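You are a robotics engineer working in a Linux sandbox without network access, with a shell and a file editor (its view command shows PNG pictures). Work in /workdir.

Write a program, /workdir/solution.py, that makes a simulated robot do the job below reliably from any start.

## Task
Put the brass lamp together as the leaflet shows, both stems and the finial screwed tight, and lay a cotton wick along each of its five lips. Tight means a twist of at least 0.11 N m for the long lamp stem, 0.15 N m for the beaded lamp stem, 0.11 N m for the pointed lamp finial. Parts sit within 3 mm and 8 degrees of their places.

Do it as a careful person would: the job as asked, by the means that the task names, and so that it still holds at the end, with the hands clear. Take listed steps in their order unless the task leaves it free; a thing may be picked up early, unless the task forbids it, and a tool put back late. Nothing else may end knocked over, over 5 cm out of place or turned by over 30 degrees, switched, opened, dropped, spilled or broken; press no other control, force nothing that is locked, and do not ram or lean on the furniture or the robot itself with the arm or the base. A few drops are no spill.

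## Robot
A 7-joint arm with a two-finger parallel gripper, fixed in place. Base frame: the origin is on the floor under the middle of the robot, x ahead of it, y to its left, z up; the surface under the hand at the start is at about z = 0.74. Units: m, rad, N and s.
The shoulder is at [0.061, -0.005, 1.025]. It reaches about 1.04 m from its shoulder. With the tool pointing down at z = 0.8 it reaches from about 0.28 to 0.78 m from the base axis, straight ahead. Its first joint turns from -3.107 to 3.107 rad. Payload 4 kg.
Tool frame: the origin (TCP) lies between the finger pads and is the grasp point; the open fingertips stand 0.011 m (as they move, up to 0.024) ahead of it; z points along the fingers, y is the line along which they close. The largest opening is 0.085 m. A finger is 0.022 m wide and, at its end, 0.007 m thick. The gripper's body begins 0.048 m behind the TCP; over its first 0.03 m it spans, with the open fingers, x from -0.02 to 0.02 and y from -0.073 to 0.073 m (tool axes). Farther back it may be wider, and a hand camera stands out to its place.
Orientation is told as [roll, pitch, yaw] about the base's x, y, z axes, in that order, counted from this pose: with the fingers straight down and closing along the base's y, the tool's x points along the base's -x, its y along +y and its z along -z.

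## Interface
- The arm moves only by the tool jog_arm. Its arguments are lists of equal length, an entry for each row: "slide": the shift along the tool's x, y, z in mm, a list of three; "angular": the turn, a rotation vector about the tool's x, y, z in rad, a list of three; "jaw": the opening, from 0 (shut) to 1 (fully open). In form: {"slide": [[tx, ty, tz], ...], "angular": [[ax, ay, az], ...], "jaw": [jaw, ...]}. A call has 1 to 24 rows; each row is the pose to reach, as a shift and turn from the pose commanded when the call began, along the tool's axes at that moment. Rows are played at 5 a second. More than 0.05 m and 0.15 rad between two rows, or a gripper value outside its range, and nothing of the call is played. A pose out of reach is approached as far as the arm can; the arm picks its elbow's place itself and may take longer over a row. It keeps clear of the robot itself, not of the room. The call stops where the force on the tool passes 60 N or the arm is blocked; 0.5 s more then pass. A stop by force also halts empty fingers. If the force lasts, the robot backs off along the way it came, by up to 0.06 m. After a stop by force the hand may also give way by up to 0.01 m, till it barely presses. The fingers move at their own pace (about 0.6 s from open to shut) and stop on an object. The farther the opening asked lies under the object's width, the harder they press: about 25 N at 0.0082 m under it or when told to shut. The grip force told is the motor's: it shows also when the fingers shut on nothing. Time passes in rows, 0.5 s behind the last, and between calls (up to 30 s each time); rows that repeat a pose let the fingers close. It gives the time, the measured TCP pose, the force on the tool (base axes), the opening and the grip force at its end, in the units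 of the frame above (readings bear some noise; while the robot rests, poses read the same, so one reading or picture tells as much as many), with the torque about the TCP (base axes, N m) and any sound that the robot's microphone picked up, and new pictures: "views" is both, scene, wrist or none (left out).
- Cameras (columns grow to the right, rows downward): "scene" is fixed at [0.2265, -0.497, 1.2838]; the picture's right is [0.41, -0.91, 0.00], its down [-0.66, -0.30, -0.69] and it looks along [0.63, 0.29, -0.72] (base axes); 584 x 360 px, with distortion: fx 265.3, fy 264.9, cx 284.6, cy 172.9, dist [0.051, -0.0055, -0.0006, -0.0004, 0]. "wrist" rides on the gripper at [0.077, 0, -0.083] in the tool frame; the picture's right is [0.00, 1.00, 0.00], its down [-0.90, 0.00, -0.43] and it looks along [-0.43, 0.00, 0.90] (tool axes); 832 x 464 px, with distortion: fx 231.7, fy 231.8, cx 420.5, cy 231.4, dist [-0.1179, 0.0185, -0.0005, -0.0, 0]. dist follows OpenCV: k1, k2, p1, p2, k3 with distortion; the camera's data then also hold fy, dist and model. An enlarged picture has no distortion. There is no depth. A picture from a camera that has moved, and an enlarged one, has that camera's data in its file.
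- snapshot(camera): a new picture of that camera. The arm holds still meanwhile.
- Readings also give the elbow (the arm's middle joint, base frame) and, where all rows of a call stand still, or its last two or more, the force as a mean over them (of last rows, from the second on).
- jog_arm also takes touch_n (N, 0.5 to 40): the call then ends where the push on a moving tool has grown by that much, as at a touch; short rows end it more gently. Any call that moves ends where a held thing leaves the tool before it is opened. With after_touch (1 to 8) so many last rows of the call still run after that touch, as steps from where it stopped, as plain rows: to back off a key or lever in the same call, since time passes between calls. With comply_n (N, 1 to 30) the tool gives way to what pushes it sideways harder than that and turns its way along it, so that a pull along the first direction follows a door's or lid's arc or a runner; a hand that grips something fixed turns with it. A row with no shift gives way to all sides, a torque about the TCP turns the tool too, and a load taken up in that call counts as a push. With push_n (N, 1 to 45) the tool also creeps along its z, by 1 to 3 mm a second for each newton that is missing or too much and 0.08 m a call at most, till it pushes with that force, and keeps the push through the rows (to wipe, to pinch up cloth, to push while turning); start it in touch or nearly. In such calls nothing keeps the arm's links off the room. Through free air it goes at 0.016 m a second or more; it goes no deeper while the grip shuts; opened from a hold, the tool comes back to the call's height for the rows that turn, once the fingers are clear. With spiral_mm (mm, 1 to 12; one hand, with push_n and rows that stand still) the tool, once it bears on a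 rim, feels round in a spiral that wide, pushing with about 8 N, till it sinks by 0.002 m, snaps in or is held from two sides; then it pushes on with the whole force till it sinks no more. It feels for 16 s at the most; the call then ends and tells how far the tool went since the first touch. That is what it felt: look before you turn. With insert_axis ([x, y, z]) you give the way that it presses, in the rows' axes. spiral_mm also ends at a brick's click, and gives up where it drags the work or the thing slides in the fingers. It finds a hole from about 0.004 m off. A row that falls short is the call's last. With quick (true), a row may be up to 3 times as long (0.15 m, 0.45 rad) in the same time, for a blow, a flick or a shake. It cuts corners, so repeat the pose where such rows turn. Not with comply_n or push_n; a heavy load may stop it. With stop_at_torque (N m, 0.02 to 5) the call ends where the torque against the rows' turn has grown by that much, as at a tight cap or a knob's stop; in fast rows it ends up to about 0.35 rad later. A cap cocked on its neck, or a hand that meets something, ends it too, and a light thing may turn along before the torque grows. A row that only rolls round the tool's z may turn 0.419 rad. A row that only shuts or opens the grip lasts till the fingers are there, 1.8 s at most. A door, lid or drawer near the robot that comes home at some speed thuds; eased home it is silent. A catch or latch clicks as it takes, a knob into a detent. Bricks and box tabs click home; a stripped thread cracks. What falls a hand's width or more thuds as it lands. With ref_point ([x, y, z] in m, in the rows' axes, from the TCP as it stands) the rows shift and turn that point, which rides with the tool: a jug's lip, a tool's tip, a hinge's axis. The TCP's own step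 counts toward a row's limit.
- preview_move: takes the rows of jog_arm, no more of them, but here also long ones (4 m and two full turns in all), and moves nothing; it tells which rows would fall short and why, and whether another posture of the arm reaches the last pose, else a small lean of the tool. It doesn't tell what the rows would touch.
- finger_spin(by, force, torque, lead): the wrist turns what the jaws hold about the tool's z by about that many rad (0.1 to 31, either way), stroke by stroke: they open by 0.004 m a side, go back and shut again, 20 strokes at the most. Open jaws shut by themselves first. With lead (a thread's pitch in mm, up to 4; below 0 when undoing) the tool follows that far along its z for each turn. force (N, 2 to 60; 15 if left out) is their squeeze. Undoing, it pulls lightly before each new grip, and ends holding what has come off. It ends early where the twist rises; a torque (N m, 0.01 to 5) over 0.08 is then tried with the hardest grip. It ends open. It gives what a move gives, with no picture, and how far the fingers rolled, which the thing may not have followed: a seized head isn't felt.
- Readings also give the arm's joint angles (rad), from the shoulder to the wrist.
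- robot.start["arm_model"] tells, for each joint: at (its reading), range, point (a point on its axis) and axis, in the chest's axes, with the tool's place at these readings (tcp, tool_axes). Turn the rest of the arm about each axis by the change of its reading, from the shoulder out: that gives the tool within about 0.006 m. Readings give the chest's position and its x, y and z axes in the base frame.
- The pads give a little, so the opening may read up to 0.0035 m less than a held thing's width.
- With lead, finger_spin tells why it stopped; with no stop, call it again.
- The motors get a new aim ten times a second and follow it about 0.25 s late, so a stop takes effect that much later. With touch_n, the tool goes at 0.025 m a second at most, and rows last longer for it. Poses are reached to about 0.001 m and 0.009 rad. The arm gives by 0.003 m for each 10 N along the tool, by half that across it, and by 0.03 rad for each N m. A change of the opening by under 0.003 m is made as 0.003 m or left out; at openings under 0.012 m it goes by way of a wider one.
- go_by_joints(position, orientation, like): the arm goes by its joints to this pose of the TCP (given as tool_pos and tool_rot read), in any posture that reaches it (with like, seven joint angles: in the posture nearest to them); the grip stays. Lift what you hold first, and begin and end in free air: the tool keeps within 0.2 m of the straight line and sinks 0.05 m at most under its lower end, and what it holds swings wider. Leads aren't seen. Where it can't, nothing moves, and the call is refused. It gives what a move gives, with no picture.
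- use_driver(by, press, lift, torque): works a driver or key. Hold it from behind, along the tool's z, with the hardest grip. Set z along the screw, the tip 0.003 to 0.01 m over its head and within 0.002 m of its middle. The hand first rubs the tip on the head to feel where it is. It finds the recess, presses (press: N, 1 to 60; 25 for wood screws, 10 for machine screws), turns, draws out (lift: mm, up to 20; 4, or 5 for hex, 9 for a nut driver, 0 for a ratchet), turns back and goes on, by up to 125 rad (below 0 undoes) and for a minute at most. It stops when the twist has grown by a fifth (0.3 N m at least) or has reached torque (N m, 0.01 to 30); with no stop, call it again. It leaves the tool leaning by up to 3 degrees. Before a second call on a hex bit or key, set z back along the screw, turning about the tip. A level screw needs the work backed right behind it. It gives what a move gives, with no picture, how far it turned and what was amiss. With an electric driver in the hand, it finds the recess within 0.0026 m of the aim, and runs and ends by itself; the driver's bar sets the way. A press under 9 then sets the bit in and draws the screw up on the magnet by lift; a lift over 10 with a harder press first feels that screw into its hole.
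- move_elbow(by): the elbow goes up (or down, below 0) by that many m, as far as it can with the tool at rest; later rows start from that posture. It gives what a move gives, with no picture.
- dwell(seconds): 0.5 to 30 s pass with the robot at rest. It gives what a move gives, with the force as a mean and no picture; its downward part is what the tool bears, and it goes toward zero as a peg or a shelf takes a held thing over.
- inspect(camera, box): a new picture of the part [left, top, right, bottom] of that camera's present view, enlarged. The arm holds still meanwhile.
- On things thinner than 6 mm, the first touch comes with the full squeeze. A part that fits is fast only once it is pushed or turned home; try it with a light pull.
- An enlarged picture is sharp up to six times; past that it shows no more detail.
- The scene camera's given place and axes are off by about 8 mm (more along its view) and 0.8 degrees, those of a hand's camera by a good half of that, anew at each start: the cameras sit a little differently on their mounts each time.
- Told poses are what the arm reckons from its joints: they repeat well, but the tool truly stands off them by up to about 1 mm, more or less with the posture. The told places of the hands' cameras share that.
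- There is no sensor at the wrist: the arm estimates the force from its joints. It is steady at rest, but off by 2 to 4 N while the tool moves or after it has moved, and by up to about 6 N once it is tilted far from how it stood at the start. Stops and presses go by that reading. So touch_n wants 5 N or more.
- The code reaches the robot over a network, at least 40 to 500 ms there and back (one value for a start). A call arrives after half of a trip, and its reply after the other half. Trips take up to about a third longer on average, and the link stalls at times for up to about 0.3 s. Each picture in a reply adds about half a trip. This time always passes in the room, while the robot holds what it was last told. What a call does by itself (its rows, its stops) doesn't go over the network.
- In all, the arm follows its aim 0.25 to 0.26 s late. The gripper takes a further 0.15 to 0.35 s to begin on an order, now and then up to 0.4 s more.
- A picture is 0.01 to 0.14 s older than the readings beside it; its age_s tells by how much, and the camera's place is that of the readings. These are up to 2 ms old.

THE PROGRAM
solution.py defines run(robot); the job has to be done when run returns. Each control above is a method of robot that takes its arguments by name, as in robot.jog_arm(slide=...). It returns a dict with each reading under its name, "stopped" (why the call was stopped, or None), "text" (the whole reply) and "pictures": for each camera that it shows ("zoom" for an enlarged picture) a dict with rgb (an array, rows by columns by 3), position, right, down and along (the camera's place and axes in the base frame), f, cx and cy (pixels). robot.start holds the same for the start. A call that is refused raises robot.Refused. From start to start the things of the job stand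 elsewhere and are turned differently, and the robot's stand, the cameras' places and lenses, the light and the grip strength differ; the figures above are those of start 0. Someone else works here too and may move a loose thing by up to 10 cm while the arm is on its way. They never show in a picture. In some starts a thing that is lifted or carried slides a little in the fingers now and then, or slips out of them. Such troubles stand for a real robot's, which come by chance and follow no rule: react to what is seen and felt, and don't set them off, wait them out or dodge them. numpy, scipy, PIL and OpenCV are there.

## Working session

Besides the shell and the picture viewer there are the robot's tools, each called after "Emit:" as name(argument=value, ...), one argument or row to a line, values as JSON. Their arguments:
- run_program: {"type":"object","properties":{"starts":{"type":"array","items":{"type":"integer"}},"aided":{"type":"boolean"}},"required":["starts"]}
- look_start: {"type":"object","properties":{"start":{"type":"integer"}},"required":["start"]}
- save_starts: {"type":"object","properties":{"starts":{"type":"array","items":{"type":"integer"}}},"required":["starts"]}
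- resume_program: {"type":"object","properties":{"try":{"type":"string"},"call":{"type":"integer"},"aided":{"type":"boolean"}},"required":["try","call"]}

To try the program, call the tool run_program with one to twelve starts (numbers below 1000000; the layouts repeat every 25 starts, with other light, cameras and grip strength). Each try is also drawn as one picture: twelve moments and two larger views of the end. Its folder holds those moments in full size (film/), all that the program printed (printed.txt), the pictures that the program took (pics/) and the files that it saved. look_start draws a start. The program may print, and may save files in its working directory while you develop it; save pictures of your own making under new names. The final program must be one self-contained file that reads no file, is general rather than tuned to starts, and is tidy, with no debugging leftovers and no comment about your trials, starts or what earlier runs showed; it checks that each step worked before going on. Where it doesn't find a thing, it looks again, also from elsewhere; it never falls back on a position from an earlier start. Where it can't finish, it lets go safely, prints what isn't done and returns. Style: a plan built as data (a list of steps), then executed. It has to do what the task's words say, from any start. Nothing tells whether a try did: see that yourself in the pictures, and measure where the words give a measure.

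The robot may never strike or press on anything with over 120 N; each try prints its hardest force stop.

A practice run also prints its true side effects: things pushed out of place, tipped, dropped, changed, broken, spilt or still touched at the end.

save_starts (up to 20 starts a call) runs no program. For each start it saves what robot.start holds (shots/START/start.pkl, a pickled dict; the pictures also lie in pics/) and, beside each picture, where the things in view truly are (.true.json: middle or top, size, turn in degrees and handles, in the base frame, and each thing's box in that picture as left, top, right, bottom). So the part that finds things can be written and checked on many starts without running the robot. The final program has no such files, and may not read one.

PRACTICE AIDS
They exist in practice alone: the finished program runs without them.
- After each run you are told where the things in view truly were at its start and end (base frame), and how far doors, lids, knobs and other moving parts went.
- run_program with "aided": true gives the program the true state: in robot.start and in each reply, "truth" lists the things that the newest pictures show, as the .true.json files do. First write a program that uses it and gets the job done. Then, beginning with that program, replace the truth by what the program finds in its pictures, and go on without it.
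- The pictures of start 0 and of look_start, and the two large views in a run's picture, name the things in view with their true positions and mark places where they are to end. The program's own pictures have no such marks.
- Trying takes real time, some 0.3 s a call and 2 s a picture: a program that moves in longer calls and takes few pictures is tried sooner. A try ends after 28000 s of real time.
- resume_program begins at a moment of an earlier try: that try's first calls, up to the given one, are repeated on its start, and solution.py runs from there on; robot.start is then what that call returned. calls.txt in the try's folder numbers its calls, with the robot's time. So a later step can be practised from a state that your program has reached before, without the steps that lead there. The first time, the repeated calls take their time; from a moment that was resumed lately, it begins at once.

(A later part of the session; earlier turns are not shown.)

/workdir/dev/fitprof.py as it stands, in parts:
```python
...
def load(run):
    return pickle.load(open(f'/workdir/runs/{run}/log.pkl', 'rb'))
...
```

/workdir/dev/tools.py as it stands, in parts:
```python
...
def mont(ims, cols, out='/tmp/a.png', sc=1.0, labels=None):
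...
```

```bash
cd /workdir; cat dev/p1_vision.py
```

```text
import copy
from collections import namedtuple

import cv2
import numpy as np
from scipy.spatial.transform import Rotation

MM = 0.001
UP = np.array([0.0, 0.0, 1.0])
FINGERS_DOWN = np.diag([-1.0, 1.0, -1.0])


# ---------------------------------------------------------------- geometry

def turn(vector):
    return cv2.Rodrigues(np.asarray(vector, float))[0]


def turn_vector(matrix):
    return Rotation.from_matrix(matrix).as_rotvec()


def unit(v):
    return v / np.maximum(np.linalg.norm(v, axis=-1, keepdims=True), 1e-12)


def turn_onto(a, b):
    """The smallest rotation that takes direction a to direction b."""
    cross = np.cross(a, b)
    if np.linalg.norm(cross) < 1e-9 and a @ b < 0:
        return turn(np.pi * unit(np.cross(a, [0.6, 0.8, 0.0])))
    return turn(unit(cross) * np.arctan2(np.linalg.norm(cross), a @ b))


def wrap(angle, period=2 * np.pi):
    return (angle + period / 2) % period - period / 2


def heading(angle):
    return np.array([np.cos(angle), np.sin(angle), 0.0])


def flat(v):
    return np.array([v[0], v[1], 0.0])


class Pose:
    def __init__(self, p, R=None):
        self.p = np.array(p, float)
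        self.R = np.eye(3) if R is None else np.array(R, float)

    def __matmul__(self, other):
        return Pose(self.p + self.R @ other.p, self.R @ other.R)

    def inverse(self):
        return Pose(-self.R.T @ self.p, self.R.T)

    def apply(self, points):
        return np.asarray(points) @ self.R.T + self.p

    def shifted(self, shift):
        return Pose(self.p + shift, self.R)

    @property
    def axis(self):
        return self.R[:, 2]

    @property
    def tilt(self):
        return np.arccos(np.clip(self.R[2, 2], -1, 1))

    @property
    def yaw(self):
        return np.arctan2(self.R[1, 0], self.R[0, 0])


def finger_reach(width):
    """How far the fingertips stand ahead of the TCP at this opening."""
    link = 57.15 * MM
    return 24 * MM - link + np.sqrt(link ** 2 - (width / 2 - 6 * MM) ** 2)


# ---------------------------------------------------------------- shapes

class Turned:
    """A turned body: (radius, height) in mm from its underside outward and up, with its sharp creases."""
    CELL = 0.2 * MM
    colour = 'brass'
    period = 0.0

    def __init__(self, profile, creases=(), colour='brass'):
        self.profile = np.array(profile, float) * MM
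        self.creases, self.colour = set(creases), colour
        self.radius, self.height = self.profile.max(0)
        self.solid = np.zeros((int(self.height / self.CELL) + 3, int(self.radius / self.CELL) + 3), np.uint8)
        cv2.fillPoly(self.solid, [np.round(self.profile / self.CELL).astype(np.int32)], 1)
        self.solid = cv2.erode(self.solid, np.ones((5, 5), np.uint8))

    def hides(self, points, eye):
        """Which points (body frame) the body covers from the eye."""
        ray = unit(eye - points)
        steps = np.arange(1 * MM, np.hypot(2 * self.radius, self.height), 1 * MM)
        nearest = -np.sum((points - [0, 0, self.height / 2]) * ray, 1)
        begin = np.maximum(nearest - np.hypot(self.radius, self.height / 2), 0)
        q = points[:, None] + ray[:, None] * (begin[:, None] + steps)[..., None]
        i = np.round(q[..., 2] / self.CELL).astype(int)
        j = np.round(np.hypot(q[..., 0], q[..., 1]) / self.CELL).astype(int)
        within = (i >= 0) & (i < self.solid.shape[0]) & (j < self.solid.shape[1])
        return (self.solid[i * within, j * within] * within).any(1)

    def contour(self, eye):
        """Points and tangents (body frame) of the edges that show from the eye."""
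        rz, reach, side = self.profile, np.hypot(eye[0], eye[1]), np.arctan2(eye[1], eye[0])
        along = np.diff(rz, axis=0)
        normal = unit(np.c_[along[:, 1], -along[:, 0]])
        points, tangents = [], []

        def facing(k, angles):
            return normal[k, 0] * (reach * np.cos(angles - side) - rz[k, 0]) + normal[k, 1] * (eye[2] - rz[k, 1]) > 0

        for k in range(1, len(rz) - 1):
            r, z = rz[k]
            if r < 2.5 * MM or along[k - 1, 0] * along[k, 1] - along[k - 1, 1] * along[k, 0] <= 0:
                continue
            angles = np.linspace(0, 2 * np.pi, int(16 + r / (0.45 * MM)), endpoint=False)
            below, above = facing(k - 1, angles), facing(k, angles)
            a = angles[below | above if k in self.creases else below != above]
            points.append(np.c_[r * np.cos(a), r * np.sin(a), np.full(len(a), z)])
            tangents.append(np.c_[-np.sin(a), np.cos(a), np.zeros(len(a))])
        for k in range(len(along)):
            count = int(np.linalg.norm(along[k]) / (1.8 * MM))
            if count == 0 or normal[k, 0] < 0.1:
                continue
            cosine = (normal[k, 0] * rz[k, 0] - normal[k, 1] * (eye[2] - rz[k, 1])) / (normal[k, 0] * reach + 1e-12)
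            if abs(cosine) > 0.98:
                continue
            r, z = (rz[k] + along[k] * (np.arange(count)[:, None] + 0.5) / count).T
            for a in side + np.arccos(cosine) * np.array([-1, 1]):
                points.append(np.c_[r * np.cos(a), r * np.sin(a), z])
                tangents.append(np.tile(unit(along[k, 0] * heading(a) + along[k, 1] * UP), (count, 1)))
        points, tangents = np.vstack(points), np.vstack(tangents)
        shown = ~self.hides(points, eye)
        return points[shown], tangents[shown]

    def patches(self):
        """Convex point sets (body frame) that together cover the body."""
        a = np.linspace(0, 2 * np.pi, 20, endpoint=False)
        rings = [np.c_[r * np.cos(a), r * np.sin(a), np.full(len(a), z)] for r, z in self.profile]
        return np.array([np.vstack(pair) for pair in zip(rings, rings[1:])])


# ---------------------------------------------------------------- pictures

class View:
    """A picture with its camera; mount corrects the told camera pose, hand tells where the fingers are."""

    def __init__(self, picture, mount=None, hand=None, width=0.085):
        u, _, vt = np.linalg.svd(np.c_[picture['right'], picture['down'], picture['along']])
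        self.told = Pose(picture['position'], u @ vt)
        self.camera = self.told if mount is None else self.told @ mount
        self.hand, self.width = hand, width
        self.focal = np.array([picture['f'], picture.get('fy', picture['f'])])
        self.centre = np.array([picture['cx'], picture['cy']])
        self.dist = np.array(picture.get('dist', np.zeros(5)), float)
        self.rgb = picture['rgb']
        self.size = np.array(self.rgb.shape[1::-1])
        r, g, b = cv2.split(cv2.GaussianBlur(self.rgb.astype(np.float32), (0, 0), 0.7))
        self.channels = cv2.merge([0.2 * (r + g + b), g - b, r - g])
        self.grain = 1.0 + np.median(np.linalg.norm(self.channels[::4, 1::4] - self.channels[::4, ::4][:, :len(self.channels[0, 1::4])], axis=2))

    def project(self, points):
        q = (np.asarray(points) - self.camera.p) @ self.camera.R
        depth = np.maximum(q[..., 2], 1e-3)
        x, y = q[..., 0] / depth, q[..., 1] / depth
        k1, k2, p1, p2, _ = self.dist
        r2 = np.minimum(x * x + y * y, 9.0)
        gain = 1 + k1 * r2 + k2 * r2 * r2
        return np.stack([x * gain + 2 * p1 * x * y + p2 * (r2 + 2 * x * x),
                         y * gain + p1 * (r2 + 2 * y * y) + 2 * p2 * x * y], -1) * self.focal + self.centre

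    def on_plane(self, pixels, z):
        """Where the pixels' rays meet the level z."""
        K = np.array([[self.focal[0], 0, self.centre[0]], [0, self.focal[1], self.centre[1]], [0, 0, 1]])
        xy = cv2.undistortPointsIter(np.asarray(pixels, float).reshape(-1, 1, 2), K, self.dist, None, None, (3, 30, 1e-6))
        rays = np.c_[xy[:, 0], np.ones(len(xy))] @ self.camera.R.T
        return self.camera.p + rays * (z - self.camera.p[2]) / np.minimum(rays[:, 2:], -1e-3)

    def scale(self, point):
        """Pixels per metre near the point."""
        return self.focal[0] / np.linalg.norm(point - self.camera.p)

    def shows(self, points, margin=4):
        """Which points lie in the picture and are not behind the gripper."""
        pixels = self.project(points)
        shown = np.all((pixels > margin) & (pixels < self.size - margin), axis=-1)
        shown &= (points - self.camera.p) @ self.camera.axis > 0.02
        if self.hand is not None:
            to_hand = self.hand.inverse()
            q, eye, tip = to_hand.apply(points), to_hand.apply(self.camera.p), finger_reach(self.width)
            for x in (12 * MM, 0.0, -12 * MM):
                share = (eye[0] - x) / np.maximum(eye[0] - q[:, 0], 1e-6)
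                _, y, z = (eye + (q - eye) * share[:, None]).T
                beyond = np.abs(y) - self.width / 2
                finger = (z < tip + 1.5 * MM) & (beyond > -0.4 * MM) & (beyond < 9 * MM + 0.9 * (tip - z))
                knuckle = (z < tip - 42 * MM) & (beyond > -8 * MM - 0.6 * (tip - 42 * MM - z)) & (np.abs(y) < 0.08)
                shown &= ~((share < 1) & (finger | knuckle))
        return shown

    def slopes(self, pixels, normals, span):
        """Strength of the colour change across each edge point, every half pixel within the span."""
        steps = np.arange(-span - 1, span + 1.01, 0.5)
        sideways = np.c_[-normals[:, 1], normals[:, 0]]
        total = 0
        for aside in (-1.5, 0.0, 1.5):
            q = (pixels[:, None] + sideways[:, None] * aside + normals[:, None] * steps[:, None]).astype(np.float32)
            total = total + cv2.remap(self.channels, q[..., 0], q[..., 1], cv2.INTER_LINEAR, borderMode=cv2.BORDER_REPLICATE)
        return steps[1:-1], np.linalg.norm(total[:, 2:] - total[:, :-2], axis=2) / 3

    def edges(self, pixels, normals, span):
        """For each point the distance along its normal to the likeliest edge, and a weight from 0 to 1."""
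        steps, slope = self.slopes(pixels, normals, span)
        inner = slope[:, 1:-1]
        peaks = (inner >= slope[:, 2:]) & (inner > slope[:, :-2])
        merit = np.sqrt(inner) * np.exp(-0.5 * (steps[1:-1] / (0.6 * span)) ** 2) * peaks
        best, rows = merit.argmax(1) + 1, np.arange(len(pixels))
        before, at, after = slope[rows, best - 1], slope[rows, best], slope[rows, best + 1]
        offset = steps[best] + np.clip(0.25 * (before - after) / np.minimum(before - 2 * at + after, -1e-6), -0.5, 0.5)
        return offset, np.clip(at / self.grain - 1, 0, 2) / 2 * peaks.any(1)


# ---------------------------------------------------------------- fitting shapes to pictures

def outline(view, shape, pose, screens=()):
    """The shape's edge points (body frame) that the view can show, with their pixels and normals."""
    points, tangents = shape.contour(pose.inverse().apply(view.camera.p))
    world = pose.apply(points)
    shown = view.shows(world)
    for other, where in screens:
        back = where.inverse()
        shown &= ~other.hides(back.apply(world), back.apply(view.camera.p))
    points, tangents = points[shown], tangents[shown]
    pixels = view.project(pose.apply(points))
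    along = unit(view.project(pose.apply(points + 0.2 * MM * tangents)) - pixels)
    return points, pixels, np.c_[along[:, 1], -along[:, 0]]


def nudged(pose, change, pivot):
    """The pose shifted by change[:3] and turned by change[3:] about its pivot (body frame)."""
    R = turn(change[3:]) @ pose.R
    return Pose(pose.apply(pivot) + change[:3] - R @ pivot, R)


def solve_step(slopes, misses, weights, offset, spread, softness):
    """A robust Gauss-Newton step; offset is the way gone from the prior, spread its standard deviation."""
    step, prior = np.zeros(len(spread)), 1 / np.maximum(spread, 1e-7) ** 2
    for _ in range(5):
        w = weights / (1 + ((misses - slopes @ step) / softness) ** 2) ** 2 / (4 + softness ** 2)
        step = np.linalg.solve(slopes.T @ (slopes * w[:, None]) + np.diag(prior), slopes.T @ (w * misses) - prior * offset)
    return step


Fit = namedtuple('Fit', 'pose quality count')


def fit(views, shape, pose, spread, search=2 * MM, screens=(), pivot=None):
    """Draws the shape's edges onto those of the views. Quality is the share of them that is found there."""
    pivot = np.array([0, 0, shape.height / 2]) if pivot is None else pivot
    spread, change = np.array(spread, float), np.zeros(6)
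    finest = max(1.5, 0.35 * MM * views[0].scale(pose.p))
    span = max(finest, search * views[0].scale(pose.p))
    spans = [span] + [s for s in span * 0.6 ** np.arange(8) if s > finest] + [finest] * 2
    for span in spans:
        slopes, misses, weights = [], [], []
        now = nudged(pose, change, pivot)
        for view in views:
            points, pixels, normals = outline(view, shape, now, screens)
            if len(points) < 8:
                continue
            miss, weight = view.edges(pixels, normals, span)
            moved = [view.project(nudged(pose, change + 1e-5 * e, pivot).apply(points)) for e in np.eye(6)]
            slopes.append(np.array([np.sum((m - pixels) * normals, 1) for m in moved]).T / 1e-5)
            misses.append(miss)
            weights.append(weight)
        if not slopes:
            return Fit(pose, 0.0, 0)
        slopes, misses, weights = np.vstack(slopes), np.concatenate(misses), np.concatenate(weights)
        step = solve_step(slopes, misses, weights, change, spread, span / 2)
        change += step
    found = weights * (np.abs(misses - slopes @ step) < 0.5 * finest)
    return Fit(nudged(pose, change, pivot), found.mean(), len(found))


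def calibrate(views, shape, pose, mount):
    """The camera's true place on its mount, from views of one upright thing, and that thing's fit in each."""
    spread = np.array([10 * MM] * 3 + [0.02] * 3 + [20 * MM] * 3)
    change = np.zeros(9)

    def state(c):
        return mount @ Pose(c[:3], turn(c[3:6])), pose.shifted(c[6:])

    seen = []
    for view, own in views:
        points, pixels, normals = outline(view, shape, own)
        miss, weight = view.edges(pixels, normals, 2.0)
        seen.append((copy.copy(view), points @ own.R.T, pixels + normals * miss[:, None], normals, weight))

    def misses(c):
        trial_mount, trial_pose = state(c)
        out = []
        for view, points, pixels, normals, _ in seen:
            view.camera = view.told @ trial_mount
            out.append(np.sum((pixels - view.project(points + trial_pose.p)) * normals, 1))
        return np.concatenate(out)

    weights = np.concatenate([s[4] for s in seen])
    for softness in (30, 10, 3, 1.5, 1, 1):
        miss = misses(change)
        slopes = np.array([miss - misses(change + 1e-5 * e) for e in np.eye(9)]).T / 1e-5
        change += solve_step(slopes, miss, weights, change, spread, softness)
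    return state(change)
```

```bash
cd /workdir; cat dev/p2_arm.py; cat dev/prof.py; cat dev/tools.py; cat dev/mont.py
```

```text
# ---------------------------------------------------------------- the arm

FULL_OPENING = 0.085
WRIST_LENGTH = 0.31
WRIST_REACH = 0.715


class Trouble(Exception):
    """A step did not come out as it should."""


def hand_pose(position, yaw, lean=(0.0, 0.0, 0.0)):
    """The tool with its fingers down; at yaw 0 its camera is on the side of -x."""
    return Pose(position, turn(lean) @ turn(yaw * UP) @ FINGERS_DOWN)


def yaw_and_lean(hand):
    lean = turn_onto(-UP, hand.axis)
    return Pose(hand.p, lean.T @ hand.R @ FINGERS_DOWN).yaw, turn_vector(lean)


class Arm:
    """Moves the tool to poses in the base frame and takes the hand camera's pictures."""

    def __init__(self, robot):
        self.robot = robot
        self.mount = Pose([0, 0, 0])
        self.shoulder = np.add(robot.start['chest position'], robot.start['arm_model']['point'][1])
        self.note(robot.start)
        self.aim, self.opening = self.hand, min(self.width, FULL_OPENING)
        self.lens = View(robot.start['pictures']['wrist'])
        self.bracket = self.hand.inverse() @ self.lens.told

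    def note(self, reply):
        self.reply = reply
        self.hand = Pose(reply['tool_pos'], Rotation.from_euler('xyz', reply['tool_rot']).as_matrix() @ FINGERS_DOWN)
        self.width, self.force = reply['width'], np.array(reply.get('mean force', reply['wrist_force']))
        return reply

    def bearing(self, position):
        return np.arctan2(*(position - self.shoulder)[1::-1])

    def wrist_angle(self, hand):
        """About where the last joint stands at this pose."""
        return wrap(yaw_and_lean(hand)[0] - self.bearing(hand.p) - np.pi)

    def stretch(self, hand):
        return np.linalg.norm(hand.p - WRIST_LENGTH * hand.axis - self.shoulder)

    def within_reach(self, hand):
        """The pose, leaning outward as far as the arm's length makes it necessary."""
        lean = turn(0.01 * np.cross(heading(self.bearing(hand.p)), UP))
        for _ in range(70):
            if self.stretch(hand) <= WRIST_REACH:
                break
            hand = Pose(hand.p, lean @ hand.R)
        return hand

    def play(self, poses, **options):
        """Runs through the poses; tells whether a touch or a stop ended that early."""
        while poses:
            rows, poses = poses[:21], poses[21:]
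            steps = [self.aim.inverse() @ pose for pose in rows]
            reply = self.note(self.robot.jog_arm(
                slide=[(step.p / MM).tolist() for step in steps],
                angular=[turn_vector(step.R).tolist() for step in steps],
                jaw=[self.opening / FULL_OPENING] * len(rows), views='none', **options))
            if reply['stopped'] or 'out of reach' in reply['text']:
                self.aim = self.hand
                return True
            self.aim = rows[-1]
        return False

    def line(self, start, goal, pace, wrist):
        """Poses from start, where the last joint is at wrist, straight to goal, easing in and out."""
        (yaw, lean), (_, goal_lean) = yaw_and_lean(start), yaw_and_lean(goal)
        here = wrist + wrap(self.wrist_angle(start) - wrist)
        swing = self.wrist_angle(goal) - here + self.bearing(goal.p) - self.bearing(start.p)
        if abs(wrap(swing)) < 0.3 and abs(here + wrap(swing)) < 3.5:
            swing = wrap(swing)
        rows = max(np.linalg.norm(goal.p - start.p) / pace, np.hypot(swing, np.linalg.norm(goal_lean - lean)) / 0.125)
        speeds = np.array([1.0] if rows <= 0.5 else [0.5] + [1.0] * int(np.ceil(rows - 1)) + [0.5])
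        poses = [hand_pose(start.p + s * (goal.p - start.p), yaw + s * swing, lean + s * (goal_lean - lean))
                 for s in np.cumsum(speeds) / speeds.sum()]
        return poses, here + swing - self.bearing(goal.p) + self.bearing(start.p)

    def move(self, *goals, pace=0.04, opening=None, rest=1, **options):
        """Goes straight from goal to goal; tells whether it was stopped on the way."""
        self.opening = self.opening if opening is None else opening
        poses, start, wrist = [], self.aim, self.reply['joint angles'][6]
        for goal in goals:
            part, wrist = self.line(start, goal, pace, wrist)
            poses, start = poses + part, goal
        return self.play(poses + poses[-1:] * rest, **options)

    def jaws(self, opening):
        self.opening = opening
        self.play([self.aim] * 4)

    def view(self, picture):
        return View(picture, self.mount, self.hand, self.width)

    def look(self):
        return self.view(self.robot.snapshot(camera='wrist')['pictures']['wrist'])

    def zoom(self, points):
        """An enlarged picture that takes in the points."""
        frame = self.lens
        frame.camera = self.hand @ self.bracket @ self.mount
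        pixels = frame.project(points)
        low, high = pixels.min(0), pixels.max(0)
        half = frame.size * np.clip(np.max((high - low + 16) / frame.size), 1 / 6, 0.7) / 2
        middle = np.clip((low + high) / 2, half, frame.size - half)
        box = [int(v) for v in np.r_[middle - half, middle + half]]
        return self.view(self.robot.inspect(camera='wrist', box=box)['pictures']['zoom'])
P = dict(
foot=([(0, 0), (63.6, 0), (63.7, 5.4), (57.9, 7.3), (56.7, 11.2), (40, 19), (24, 27), (17.5, 35), (19.6, 36.3), (19.6, 42), (3.9, 42), (3.9, 48.5), (2.9, 49.6), (0, 49.6)], [9]),
long=([(0, 0), (16.9, 0), (16.9, 10.7), (11, 14.4), (14.9, 24), (14.9, 40), (9.8, 55.5), (14.9, 60), (14.9, 67.8), (3.9, 68), (3.9, 90.2), (3, 91.5), (0, 91.5)], [2,8]),
beaded=([(0, 0), (14.9, 0), (14.9, 10.8), (10, 14.5), (13.1, 18.6), (9, 23.5), (13.1, 28.7), (9, 34), (13.1, 38.9), (9, 44), (13.9, 48.8), (13.9, 55.8), (3.9, 56), (3.9, 106.2), (3, 107.5), (0, 107.5)], [2,11]),
finial=([(0, 0), (12.9, 0), (12.9, 10.8), (8.2, 14.3), (13.4, 22), (13.4, 31), (6.6, 43.9), (8, 48.2), (3.9, 54), (0.9, 66), (0, 66)], [2]),
ring=([(4.5, 0), (14, 0), (26.1, 2), (28, 4), (28, 12), (26.1, 14), (12, 16), (4.5, 16), (4.5, 0)], [4,7]),
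dish=([(4.5,0),(25,0),(36,3),(40.1,8.9),(34,5),(11.5,3),(11.5,18),(4.5,18),(4.5,0)], [6,7]),
hub=([(4.5,0),(11.5,0),(11.5,6),(11.5,26),(4.5,26),(4.5,0)], [3,4]),
)
import sys, pickle; sys.path.insert(0, '/workdir/dev')
import numpy as np, cv2
np.set_printoptions(suppress=True, precision=3, linewidth=170)
def hand_of(r, V):
    return V.Pose(r['tool_pos'], V.Rotation.from_euler('xyz', r['tool_rot']).as_matrix() @ V.FINGERS_DOWN)
def draw(V, view, items, crop=None, screens=()):
    im = view.rgb.copy()
    if crop:
        c = view.project(items[0][1].apply([0, 0, items[0][0].height / 2])); s = crop[1]
        M = np.array([[s, 0, crop[0] / 2 - s * c[0]], [0, s, crop[0] / 2 - s * c[1]]]); im = cv2.warpAffine(im, M, (crop[0], crop[0]), flags=cv2.INTER_CUBIC)
    else: M = np.array([[1., 0, 0], [0, 1, 0]])
    for shape, pose in items:
        p, px, n = V.outline(view, shape, pose, screens)
        if not len(p): continue
        d, w = view.edges(px, n, 2.0)
        for q, dd, ww in zip(px @ M[:, :2].T + M[:, 2], d, w):
            cv2.circle(im, (int(q[0] * 16), int(q[1] * 16)), 16, (0, 255, 255) if abs(dd) < 0.9 and ww > 0.3 else (255, 0, 255), -1, cv2.LINE_AA, 4)
    return im[::-1, ::-1].copy()
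def mont(ims, cols, out='/tmp/a.png', sc=1.0, labels=None):
    h = max(i.shape[0] for i in ims); w = max(i.shape[1] for i in ims)
    M = np.zeros((-(-len(ims) // cols) * h, cols * w, 3), np.uint8)
    for k, im in enumerate(ims):
        im = im.copy()
        if labels: cv2.putText(im, str(labels[k]), (3, 16), 0, 0.55, (0, 255, 0), 2)
        M[k // cols * h:k // cols * h + im.shape[0], k % cols * w:k % cols * w + im.shape[1]] = im
    if sc != 1: M = cv2.resize(M, None, fx=sc, fy=sc, interpolation=cv2.INTER_AREA)
    cv2.imwrite(out, M[:, :, ::-1])
import sys, cv2, numpy as np
# usage: mont.py out cols scale files...
out, cols, sc = sys.argv[1], int(sys.argv[2]), float(sys.argv[3])
files = sys.argv[4:]
flip = False
if files[0] == '-r': flip = True; files = files[1:]
ims = []
for f in files:
    im = cv2.imread(f)
    if flip: im = im[::-1, ::-1].copy()
    im = cv2.resize(im, None, fx=sc, fy=sc, interpolation=cv2.INTER_AREA if sc < 1 else cv2.INTER_CUBIC)
    cv2.putText(im, '/'.join(f.split('/')[-3:]).replace('/pics', ''), (3, 13), 0, 0.45, (255, 255, 0), 1)
    ims.append(im)
h = max(i.shape[0] for i in ims); w = max(i.shape[1] for i in ims)
rows = -(-len(ims) // cols)
M = np.zeros((rows * h, cols * w, 3), np.uint8)
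for k, im in enumerate(ims):
    M[k // cols * h:k // cols * h + im.shape[0], k % cols * w:k % cols * w + im.shape[1]] = im
cv2.imwrite(out, M)
```

View /workdir/start0/pics/000_scene.png

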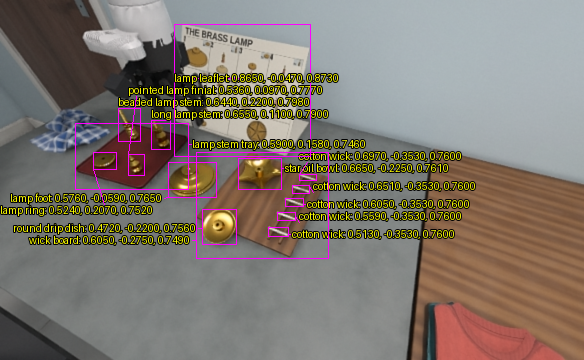

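View /workdir/start0/pics/000_wrist.png

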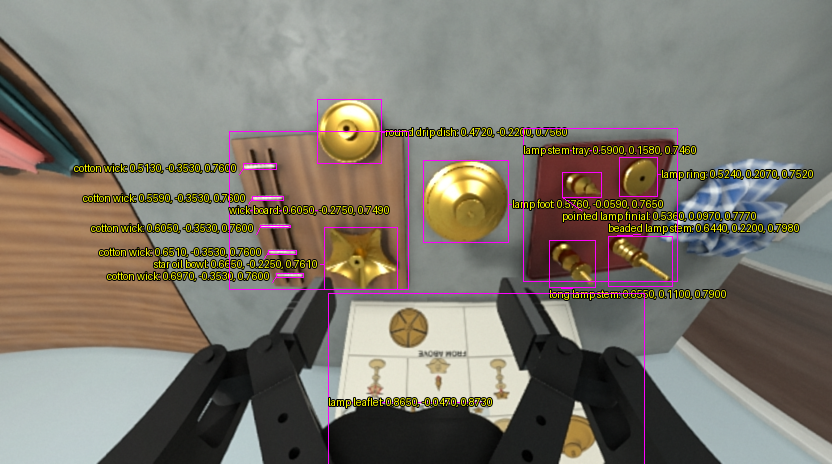

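```bash
cd /workdir; cat dev/fitprof.py; sed -n '/^def run/,$p' solution.py; ls shots shots/0 shots/0/pics; python3 -c "
import pickle
s=pickle.load(open('shots/3/start.pkl','rb'))
for k,v in s.items():
    if k=='pictures':
        for c,p in v.items(): print(c,{a:(b if a!='rgb' else b.shape) for a,b in p.items()})
    else: print(k, str(v)[:900])
"; cat shots/3/pics/*wrist.true.json | head -c 3000; nproc; free -g
```

```text
from tools import *
import p1_vision as V
from scipy.optimize import least_squares
MM = 0.001
def refit(prof, creases, groups, spans=(4, 3, 2, 2), sig=0.5, fixed=()):
    """groups: list of [views, pose]; returns new profile"""
    prof0 = np.array(prof, float); prof = prof0.copy()
    for L in spans:
        S = V.Turned(prof, creases); obs = []
        for gi, g in enumerate(groups):
            g[1] = V.fit(g[0], S, g[1], [0.003, 0.003, 0.003, 0, 0, 0], 0.001).pose
            for v in g[0]:
                own = V.fit([v], S, g[1], [0.0005] * 3 + [0, 0, 0], 0.001).pose
                p, px, n = V.outline(v, S, own)
                if len(p) < 10: continue
                d, w = v.edges(px, n, L)
                rz = np.c_[np.hypot(p[:, 0], p[:, 1]), p[:, 2]] / MM
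                A, B = prof[:-1], prof[1:]
                t = np.clip(((rz[:, None] - A) * (B - A)).sum(2) / ((B - A) ** 2).sum(1), 0, 1)
                dist = np.linalg.norm(A + t[..., None] * (B - A) - rz[:, None], axis=2); k = dist.argmin(1); t = t[np.arange(len(k)), k]
                rad = V.unit(np.c_[p[:, :2], np.zeros(len(p))])
                W = own.apply(p)
                jr = ((v.project(W + rad * 1e-5) - px) * n).sum(1) * 100; jz = ((v.project(W + V.UP * 1e-5) - px) * n).sum(1) * 100
                J = np.zeros((len(p), len(prof), 2)); a = np.arange(len(p))
                for kk, ww in ((k, 1 - t), (k + 1, t)):
                    J[a, kk, 0] += ww * jr; J[a, kk, 1] += ww * jz
                Jp = np.array([((v.project(W + e * 1e-5) - px) * n).sum(1) * 100 for e in np.eye(3)]).T
                obs.append((J.reshape(len(p), -1), Jp, d, w, (own.p - g[1].p) / MM, gi))
        n1 = prof.size; N = n1 + 3 * len(obs) + 3 * len(groups)
        J = np.zeros((sum(len(o[2]) for o in obs), N)); r = 0; offs = np.zeros(N); offs[:n1] = (prof - prof0).ravel()
        for i, o in enumerate(obs):
            m = len(o[2]); J[r:r + m, :n1] = o[0]; J[r:r + m, n1 + 3 * i:n1 + 3 * i + 3] = o[1]; offs[n1 + 3 * i:n1 + 3 * i + 3] = o[4]
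            j = n1 + 3 * len(obs) + 3 * o[5]; J[r:r + m, j:j + 3] = o[1]; r += m
        sp = np.r_[np.full(n1, sig), np.full(3 * len(obs), 0.15), np.full(3 * len(groups), 5.0)]
        sp[:n1][(prof0 == 0).ravel()] = 1e-5
        for k, c in fixed: sp[2 * k + c] = 1e-5
        st = V.solve_step(J, np.concatenate([o[2] for o in obs]), np.concatenate([o[3] for o in obs]), offs, sp, L / 2)
        prof = prof + st[:n1].reshape(-1, 2)
    return prof
def fmt(p): return '[' + ', '.join('(%g, %g)' % (round(a, 1) + 0, round(b, 1) + 0) for a, b in p) + ']'
def load(run):
    return pickle.load(open(f'/workdir/runs/{run}/log.pkl', 'rb'))
def views(log, name, m): return [V.View(e['zooms'][name], m, hand_of(e['r'], V), e['r']['width']) for e in log if name in e['zooms']]
def calib(log, S, pose, m=None, n=2, verbose=False):
    m = m or V.Pose([0, 0, 0])
    for it in range(n):
        vs = views(log, 'lamp foot', m)[:13]; fs = [V.fit([v], S, pose, [0.01, 0.01, 0.01, 0.005, 0.005, 0], search=0.007 if it == 0 else 0.002) for v in vs]
        if verbose and it == n - 1:
            for f in fs: print((f.pose.p - pose.p) * 1000, f.quality.round(2))
        m, pose = V.calibrate([(v, f.pose) for v, f in zip(vs, fs)], S, pose, m)
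    print('mount', m.p * 1000, np.degrees(V.turn_vector(m.R)), pose.p * 1000)
    return m, pose
def hough(vps, r0, r1, z0, z1, sc=10, prof=None, arc=1.5):
    r, z = np.meshgrid(np.arange(r0 * sc, r1 * sc) / sc * MM, np.arange(z1 * sc, z0 * sc, -1) / sc * MM)
    acc = np.zeros(r.shape); cnt = np.zeros(r.shape)
    for v, pose in vps:
        gx = cv2.Sobel(v.channels, cv2.CV_32F, 1, 0) / 8; gy = cv2.Sobel(v.channels, cv2.CV_32F, 0, 1) / 8
        eye = pose.inverse().apply(v.camera.p); side = np.arctan2(eye[1], eye[0])
        for a in side + np.linspace(-arc, arc, 25):
            P = pose.apply(np.stack([r * np.cos(a), r * np.sin(a), z], -1)); px = v.project(P).astype(np.float32)
            Pm = P[P.shape[0] // 2, P.shape[1] // 2]
            t = V.unit(v.project(Pm + pose.R @ V.heading(a + np.pi / 2) * 1e-4) - v.project(Pm))
            g = np.linalg.norm(cv2.remap(gx, px[..., 0], px[..., 1], cv2.INTER_LINEAR) * t[1] - cv2.remap(gy, px[..., 0], px[..., 1], cv2.INTER_LINEAR) * t[0], axis=2)
            acc += np.log1p(g / 2); cnt += 1
    acc /= cnt; im = cv2.applyColorMap(np.clip((acc - acc.min()) / (acc.max() - acc.min()) * 255, 0, 255).astype(np.uint8), cv2.COLORMAP_INFERNO)[:, :, ::-1].copy()
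    for zz in range(-(-z0 // 5) * 5, z1, 5): y = (z1 - zz) * sc; cv2.line(im, (0, y), (8, y), (0, 255, 255)); cv2.putText(im, str(zz), (10, y + 4), 0, 0.4, (0, 255, 255))
    for rr in range(-(-r0 // 5) * 5, r1, 5): x = (rr - r0) * sc; cv2.line(im, (x, 0), (x, 8), (0, 255, 255)); cv2.putText(im, str(rr), (x - 8, 22), 0, 0.4, (0, 255, 255))
    if prof is not None: cv2.polylines(im, [np.round((np.array(prof) * [1, -1] + [-r0, z1]) * sc).astype(np.int32)], False, (0, 255, 0), 1)
    from scipy import ndimage
    sm = ndimage.gaussian_filter(acc, 1.5); pk = np.argwhere((sm == ndimage.maximum_filter(sm, 15)) & (sm > sm.min() + 0.6 * np.ptp(sm)))
    print([(round(float(r[i, j]) * 1000, 1), round(float(z[i, j]) * 1000, 1), round(float(sm[i, j]), 1)) for i, j in pk])
    return im
def mounts(): return [V.Pose(*m) for m in pickle.load(open('/workdir/dev/m.pkl', 'rb'))]
def run(robot):
    a = Arm(robot)
    T = {t['name']: t for t in robot.start['truth']}
    log = []
    pics = []
    oldview = a.view
    def view(p): pics.append(p); return oldview(p)
    a.view = view
    def shot(p, yaw, n, lean=(0, 0, 0), wide=False):
        h = a.within_reach(hand_pose(p, yaw, lean))
        if a.move(h): print('STOP', a.reply['text'])
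        print(n, (a.hand.p - h.p).round(4) * 1000, turn_vector(a.hand.R @ h.R.T).round(3), a.reply['joint angles'], round(a.wrist_angle(h), 2))
        e = {'r': {k: v for k, v in a.reply.items() if k != 'pictures'}, 'zooms': {}}
        if wide or not n: a.look(); e['pic'] = pics[-1]
        if n:
            s = np.array(T[n]['size']) * 0.52; s[:2] = s[:2].max()
            a.zoom(np.array(T[n]['centre']) + np.array([[s[0] * np.cos(t), s[0] * np.sin(t), z * s[2]] for t in np.arange(12) * 0.5236 for z in (-1, 1)])); e['zooms'][n] = pics[-1]
        log.append(e)
    shot([0.52, -0.05, 1.05], -0.9, None)
    c = np.array(T['lamp foot']['centre']); F = 'lamp foot'
    shot([c[0], c[1] + 0.12, 0.97], -1.2, F, wide=True)
    shot([c[0], c[1] - 0.12, 0.97], -1.2, F, wide=True)
    for yaw in (-1.0, -2.2, 2.8, 1.5): shot([c[0], c[1], 0.9], yaw, F)
    shot([c[0], c[1]+0.06, 0.9], 1.57, F, (-0.35, 0, 0))
    shot([c[0], c[1]-0.06, 0.9], 1.57, F, (0.35, 0, 0))
    shot([c[0]-0.06, c[1], 0.88], 1.57, F, (0, -0.35, 0))
    shot([c[0], c[1]-0.05, 0.86], 1.57, F)
    for n in ('star oil bowl', 'round drip dish'):
        c = np.array(T[n]['centre'])
        for yaw, d, h in ((0.3, 0.07, 0.85), (0.3, -0.04, 0.815), (0.9, 0.0, 0.83), (1.6, -0.05, 0.81), (2.4, 0.02, 0.84), (4.5, 0.04, 0.84), (5.2, -0.04, 0.82)):
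            shot([c[0] + d * np.cos(yaw), c[1] + d * np.sin(yaw), h], yaw, n)
        a.move(a.within_reach(hand_pose([c[0], c[1], 0.92], 5.2)))
    for n, h in (('lamp ring', 0.02), ('pointed lamp finial', 0.02), ('long lamp stem', 0.04), ('beaded lamp stem', 0.05)):
        c = np.array(T[n]['centre'])
        a.move(a.within_reach(hand_pose([c[0], c[1], 0.92], 5.2)))
        for yaw, d, hh in ((5.6, 0.03, 0.87), (5.0, -0.04, 0.86), (1.6, 0.0, 0.86), (1.0, -0.05, 0.86)):
            shot([c[0] + d * np.cos(yaw), c[1] + d * np.sin(yaw), hh + h], yaw, n, wide=(yaw == 5.6))
    pickle.dump(log, open('log.pkl', 'wb'))
shots:
0
1
10
11
2
3
4
5
6
7
8
9

shots/0:
pics
start.pkl

shots/0/pics:
000_scene.json
000_scene.png
000_scene.true.json
000_wrist.json
000_wrist.png
000_wrist.true.json
stopped None
text t: 0.0
tool_pos: [0.4316, 0.1583, 1.078]
tool_rot: [-0.002, 0.0, 0.002]
wrist_force: [0.0, 0.0, 0.0]
torque: [0.0, 0.0, 0.0]
width: 0.0853
gripper_force: 0.0
joint angles: [-0.333, 0.4, -1.086, 1.475, 0.354, 1.478, 2.391]
elbow: [0.2068, -0.0601, 1.4149]
chest position: [-0.0001, -0.0001, 1.0248]
chest axes: [[1.0, 0.0004, 0.0], [-0.0004, 1.0, 0.0], [0.0, 0.0, 1.0]]
t 0.0
tool_pos [0.4316, 0.1583, 1.078]
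tool_rot [-0.002, 0.0, 0.002]
wrist_force [0.0, 0.0, 0.0]
torque [0.0, 0.0, 0.0]
width 0.0853
gripper_force 0.0
joint angles [-0.333, 0.4, -1.086, 1.475, 0.354, 1.478, 2.391]
elbow [0.2068, -0.0601, 1.4149]
chest position [-0.0001, -0.0001, 1.0248]
chest axes [[1.0, 0.0004, 0.0], [-0.0004, 1.0, 0.0], [0.0, 0.0, 1.0]]
scene {'position': array([0.0537, 0.642 , 1.2858]), 'right': array([-0.9079, -0.4191,  0.    ]), 'down': array([-0.2266,  0.4908, -0.8413]), 'along': array([ 0.3526, -0.7638, -0.5406]), 'f': 293.2, 'cx': 284.6, 'cy': 172.9, 'fy': 292.8, 'dist': array([ 0.051 , -0.0055, -0.0006, -0.0004,  0.    ]), 'model': 'radial', 'age_s': 0.06, 'rgb': (360, 584, 3)}
wrist {'position': array([0.3534, 0.158 , 1.1612]), 'right': array([ 6.e-04,  1.e+00, -8.e-04]), 'down': array([ 9.023e-01, -2.000e-04,  4.312e-01]), 'along': array([ 0.4312, -0.001 , -0.9023]), 'f': 231.7, 'cx': 420.5, 'cy': 231.4, 'fy': 231.8, 'dist': array([-0.1179,  0.0185, -0.0005, -0.    ,  0.    ]), 'model': 'radial', 'age_s': 0.024, 'rgb': (464, 832, 3)}
arm_model {'at': [-0.33371, 0.39985, -1.08594, 1.47533, 0.35448, 1.47812, 2.39075], 'range': [[-3.05433, 3.05433], [-2.19911, 2.19911], [-3.05433, 3.05433], [0.03491, 2.53073], [-3.05433, 3.05433], [-2.04204, 2.04204], [-3.05433, 3.05433]], 'point': [[0.06, 0.0, -0.1284], [0.0582, -0.0051, 0.0], [0.1335, -0.0379, 0.1938], [0.207, -0.0602, 0.3898], [0.3546, 0.086, 0.3726], [0.4315, 0.1582, 0.3628], [0.4315, 0.1581, 0.1954]], 'axis': [[0.0, 0.0, 1.0], [0.3275, 0.9448, 0.0], [-0.3678, 0.1275, -0.9211], [-0.6174, 0.7072, 0.3444], [-0.7273, -0.6801, 0.0927], [-0.6831, 0.7303, -0.0013], [-0.0007, 0.0011, 1.0]], 'slides': [False, False, False, False, False, False, False], 'tcp': [0.4316, 0.158, 0.0533], 'tool_axes': [[-1.0, -0.0012, -0.0007], [-0.0012, 1.0, -0.0011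], [0.0007, -0.0011, -1.0]]}
{"time_s": 0.0, "things": [{"name": "lamp foot", "centre": [0.601, -0.012, 0.765], "size": [0.128, 0.128, 0.05], "yaw": -91.0, "tilt": 0, "foot_top_z": [0.74, 0.789], "box": [311, 222, 371, 275]}, {"name": "lamp ring", "centre": [0.514, 0.254, 0.752], "size": [0.057, 0.057, 0.016], "yaw": 100.0, "tilt": 0, "foot_top_z": [0.744, 0.76], "box": [456, 197, 485, 226]}, {"name": "round drip dish", "centre": [0.492, -0.194, 0.757], "size": [0.08, 0.078, 0.018], "yaw": 6.0, "tilt": 0, "foot_top_z": [0.748, 0.766], "box": [226, 184, 263, 224]}, {"name": "star oil bowl", "centre": [0.665, -0.175, 0.761], "size": [0.119, 0.113, 0.026], "yaw": -90.0, "tilt": 0, "foot_top_z": [0.748, 0.774], "box": [252, 256, 301, 298]}, {"name": "cotton wick", "centre": [0.513, -0.303, 0.76], "size": [0.047, 0.006, 0.005], "yaw": -90.0, "tilt": 0, "foot_top_z": [0.758, 0.763], "box": [191, 215, 211, 218]}, {"name": "cotton wick", "centre": [0.559, -0.303, 0.76], "size": [0.047, 0.006, 0.005], "yaw": -90.0, "tilt": 0, "foot_top_z": [0.758, 0.763], "box": [200, 235, 219, 238]}, {"name": "cotton wick", "centre": [0.697, -0.303, 0.76], "size": [0.047, 0.006, 0.005], "yaw": -90.0, "tilt": 0, "foot_top_z": [0.758, 0.763], "box": [223, 285, 241, 289]}, {"name": "long lamp stem", "centre": [0.651, 0.166, 0.79], "size": [0.034, 0.034, 0.092], "yaw": 100.0, "tilt": 0, "foot_top_z": [0.744, 0.835], "box": [418, 263, 433, 299]}, {"name": "beaded lamp stem", "centre": [0.632, 0.275, 0.798], "size": [0.03, 0.03, 0.108], "yaw": 100.0, "tilt": 0, "foot_top_z": [0.744, 0.851], "box": [467, 256, 489, 296]}, {"name": "pointed lamp finial", "centre": [0.533, 0.146, 0.777], "size": [0.027, 0.027, 0.066], "yaw": 100.0, "tilt": 0, "foot_top_z": [0.744, 0.81], "box": [407, 213, 422, 236]}, {"name":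 "lamp stem tray", "centre": [0.583, 0.21, 0.746], "size": [0.22, 0.23, 0.012], "yaw": -80.0, "tilt": 0, "foot_top_z": [0.74, 0.752], "box": [382, 179, 501, 293]}]}2
               total        used        free      shared  buff/cache   available
Mem:               3           0           3           0           0           3
Swap:              0           0           0
```

```bash
cd /workdir; python3 - <<'E'
import pickle,cv2,numpy as np,sys
sys.path.insert(0,'dev')
from tools import *
ims=[];
for s in range(12):
    st=pickle.load(open(f'shots/{s}/start.pkl','rb'))
    ims.append(st['pictures']['wrist']['rgb'])
    print(s, st['tool_pos'], st['tool_rot'], st['chest position'])
mont(ims,3,sc=0.8,labels=range(12))
E
```

```text
0 [0.5412, -0.1291, 0.9904] [0.0, 0.002, 0.002] [0.0001, -0.0001, 1.0248]
1 [0.4465, 0.15, 1.0714] [0.0, -0.002, 0.0] [-0.0001, -0.0, 1.0249]
2 [0.3281, 0.3215, 1.06] [0.0, 0.0, 0.002] [0.0001, -0.0, 1.0249]
3 [0.4316, 0.1583, 1.078] [-0.002, 0.0, 0.002] [-0.0001, -0.0001, 1.0248]
4 [0.4261, -0.2806, 1.0864] [0.0, 0.0, 0.002] [0.0001, 0.0001, 1.0247]
5 [0.435, 0.1515, 1.0515] [0.002, 0.0, -0.002] [0.0, -0.0001, 1.0249]
6 [0.5093, 0.0801, 1.0395] [0.0, -0.002, 0.0] [0.0, -0.0001, 1.0249]
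7 [0.345, -0.297, 1.0125] [0.0, 0.0, 0.0] [-0.0, -0.0001, 1.0246]
8 [0.3498, -0.298, 1.0867] [0.002, 0.002, 0.002] [0.0, 0.0002, 1.0246]
9 [0.2892, -0.3524, 1.0859] [0.0, 0.0, 0.002] [-0.0, 0.0001, 1.0248]
10 [0.4583, 0.1812, 1.0718] [0.0, 0.002, 0.0] [-0.0, -0.0002, 1.0249]
11 [0.4163, -0.2059, 1.0854] [0.001, -0.002, 0.002] [-0.0001, 0.0, 1.0248]
```

View /tmp/a.png

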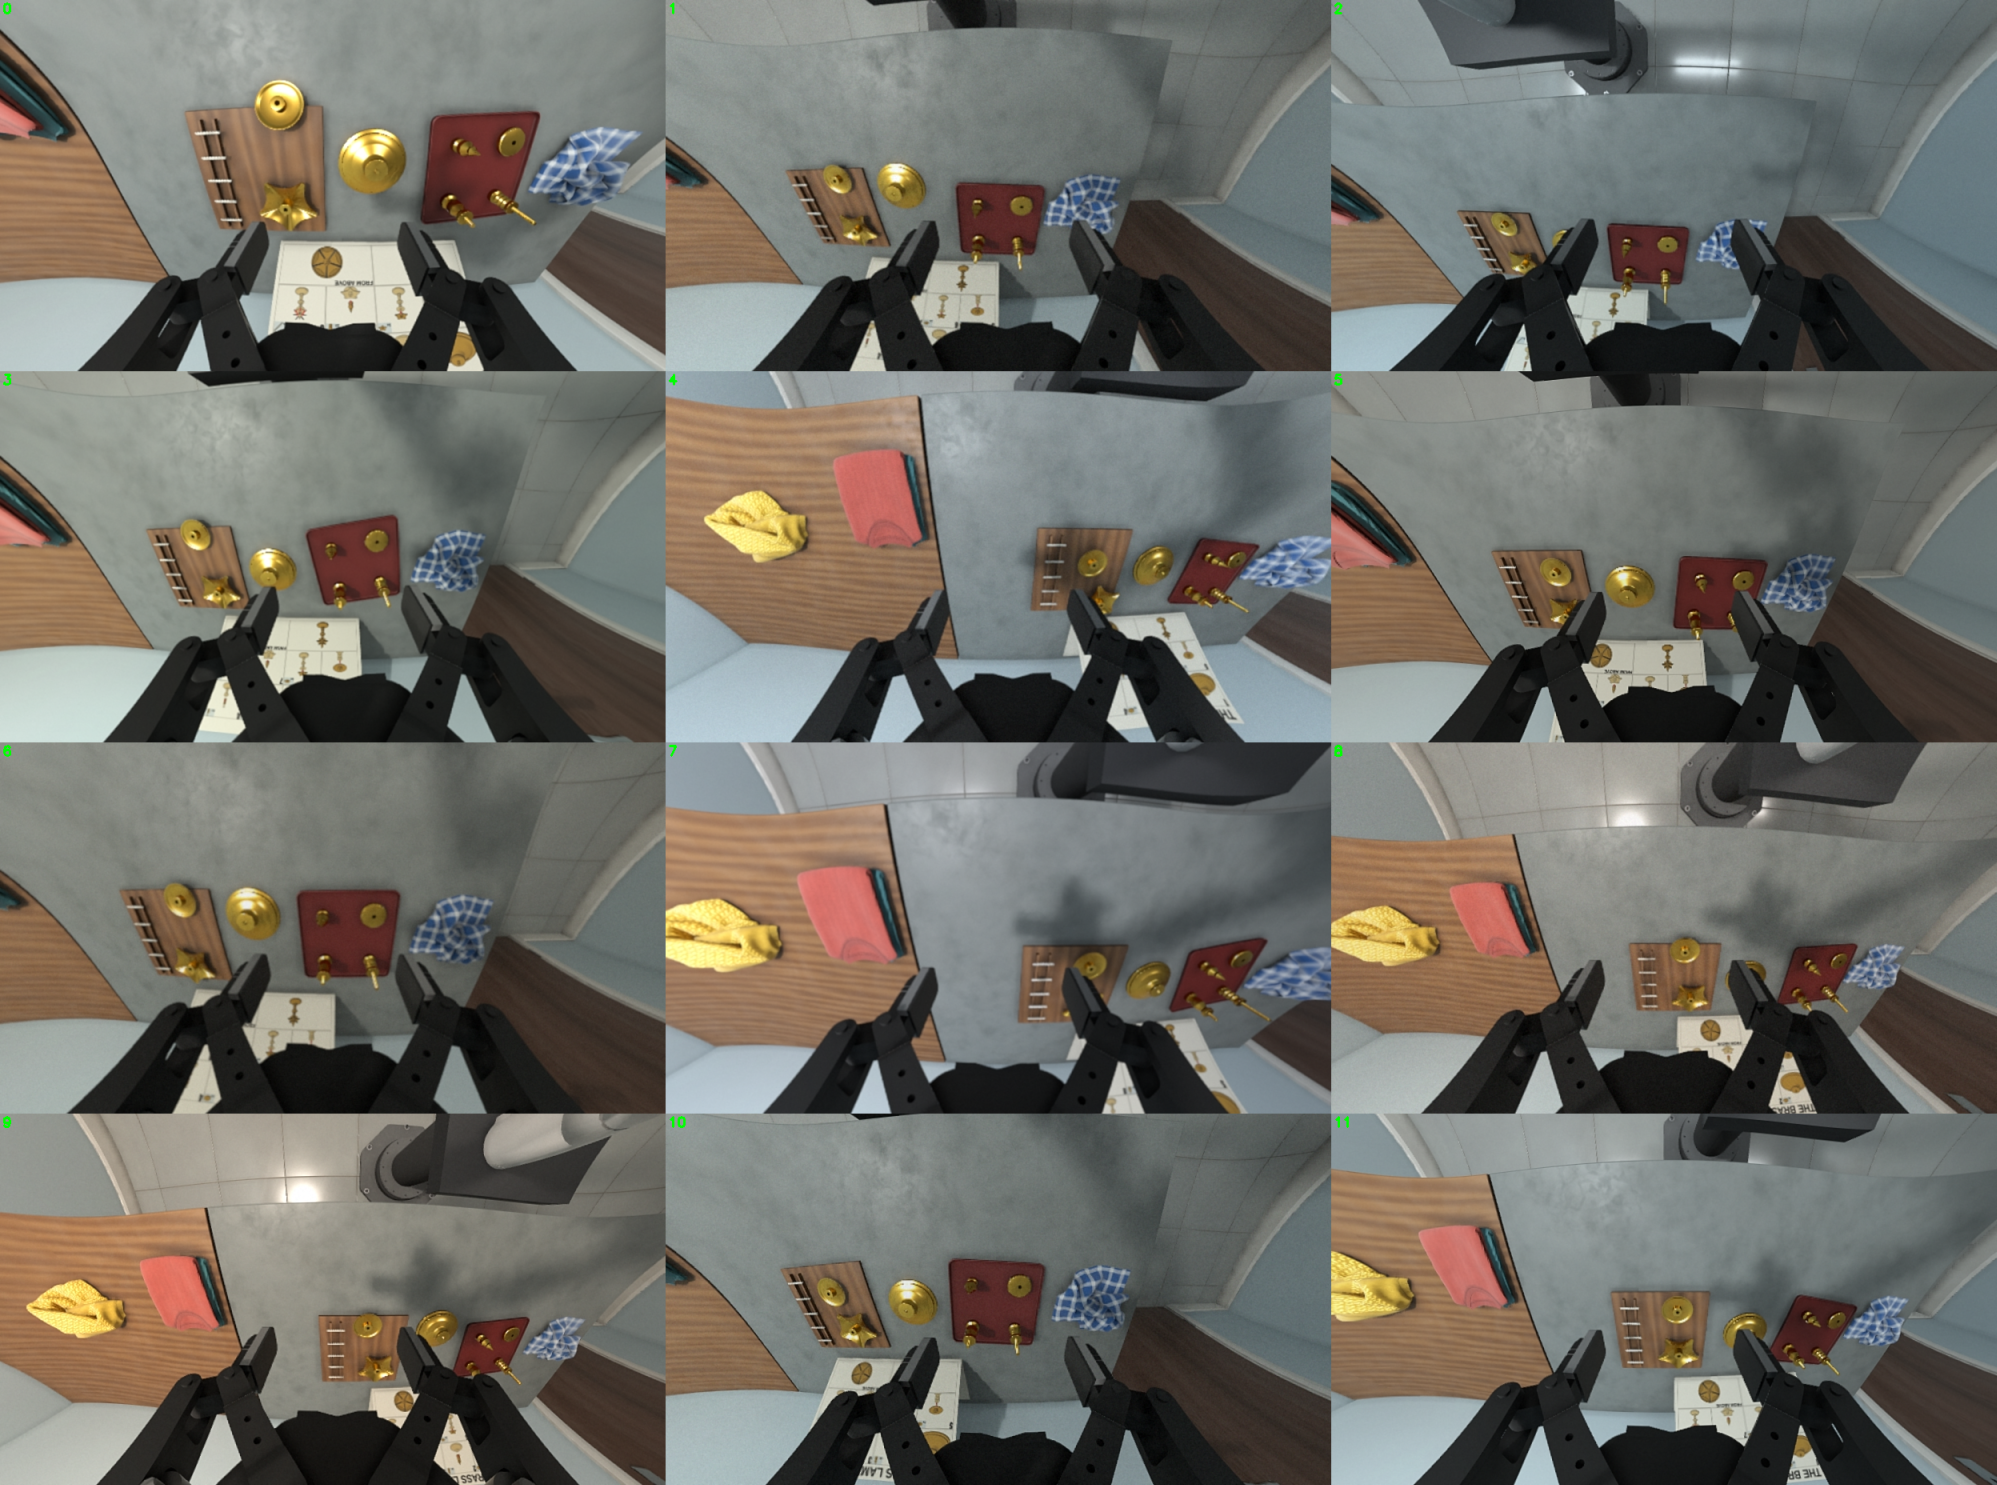

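```bash
cd /workdir
python3 - <<'E'
import pickle,cv2,numpy as np,sys,json
sys.path.insert(0,'dev')
from tools import *
ims=[]
for s in range(12):
    st=pickle.load(open(f'shots/{s}/start.pkl','rb'))
    rgb=st['pictures']['wrist']['rgb'].astype(np.float32)
    T=json.load(open(f'shots/{s}/pics/000_wrist.true.json'))['things']+json.load(open(f'shots/{s}/pics/000_scene.true.json'))['things']
    px=rgb[::4,::4].reshape(-1,3); sat=1-px.min(1)/(px.max(1)+1)
    g=px[(sat<0.25)&(px.min(1)>50)]; wb=np.median(g/g[:,1:2],0)
    d={t['name']:t for t in T}
    L=d.get('lamp leaflet'); B=d.get('wick board'); 
    print(s,wb, 'leaf',L and (L['centre'],L['size'],L['yaw']),'board',B and (B['centre'],B['size']), 'foot',d['lamp foot']['centre'])
    r,gg,b=cv2.split(cv2.GaussianBlur(rgb/wb,(0,0),0.6))
    hue=(gg-b)/(np.maximum(r-b,0)+10); satu=(gg-b)/(gg+10)
    bx=np.array([t['box'] for t in json.load(open(f'shots/{s}/pics/000_wrist.true.json'))['things'] if 'leaf' not in t['name'] and 'napkin' not in t['name'] and t['centre'][1]>-0.5 and 'size' in t]); c=((bx[:,:2].min(0)+bx[:,2:].max(0))//2)
    sl=(slice(max(c[1]-90,0),c[1]+90),slice(max(c[0]-220,0),c[0]+220))
    vis=np.stack([np.clip((satu-0.3)/0.3,0,1),np.clip((hue-0.45)/0.25,0,1)*(satu>0.2),0*hue],-1)*255
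    ims.append(vis[sl].astype(np.uint8))
mont(ims,3,sc=1.3,labels=range(12))
E
```

```text
0 [0.957 1.    0.97 ] leaf ([0.865, -0.047, 0.873], [0.42, 0.193, 0.265], -91.0) board ([0.605, -0.275, 0.749], [0.25, 0.26, 0.018]) foot [0.576, -0.059, 0.765]
1 [0.946 1.    0.978] leaf None board None foot [0.57, -0.108, 0.765]Traceback (most recent call last):
  File "<stdin>", line 16, in <module>
KeyError: 'box'
```

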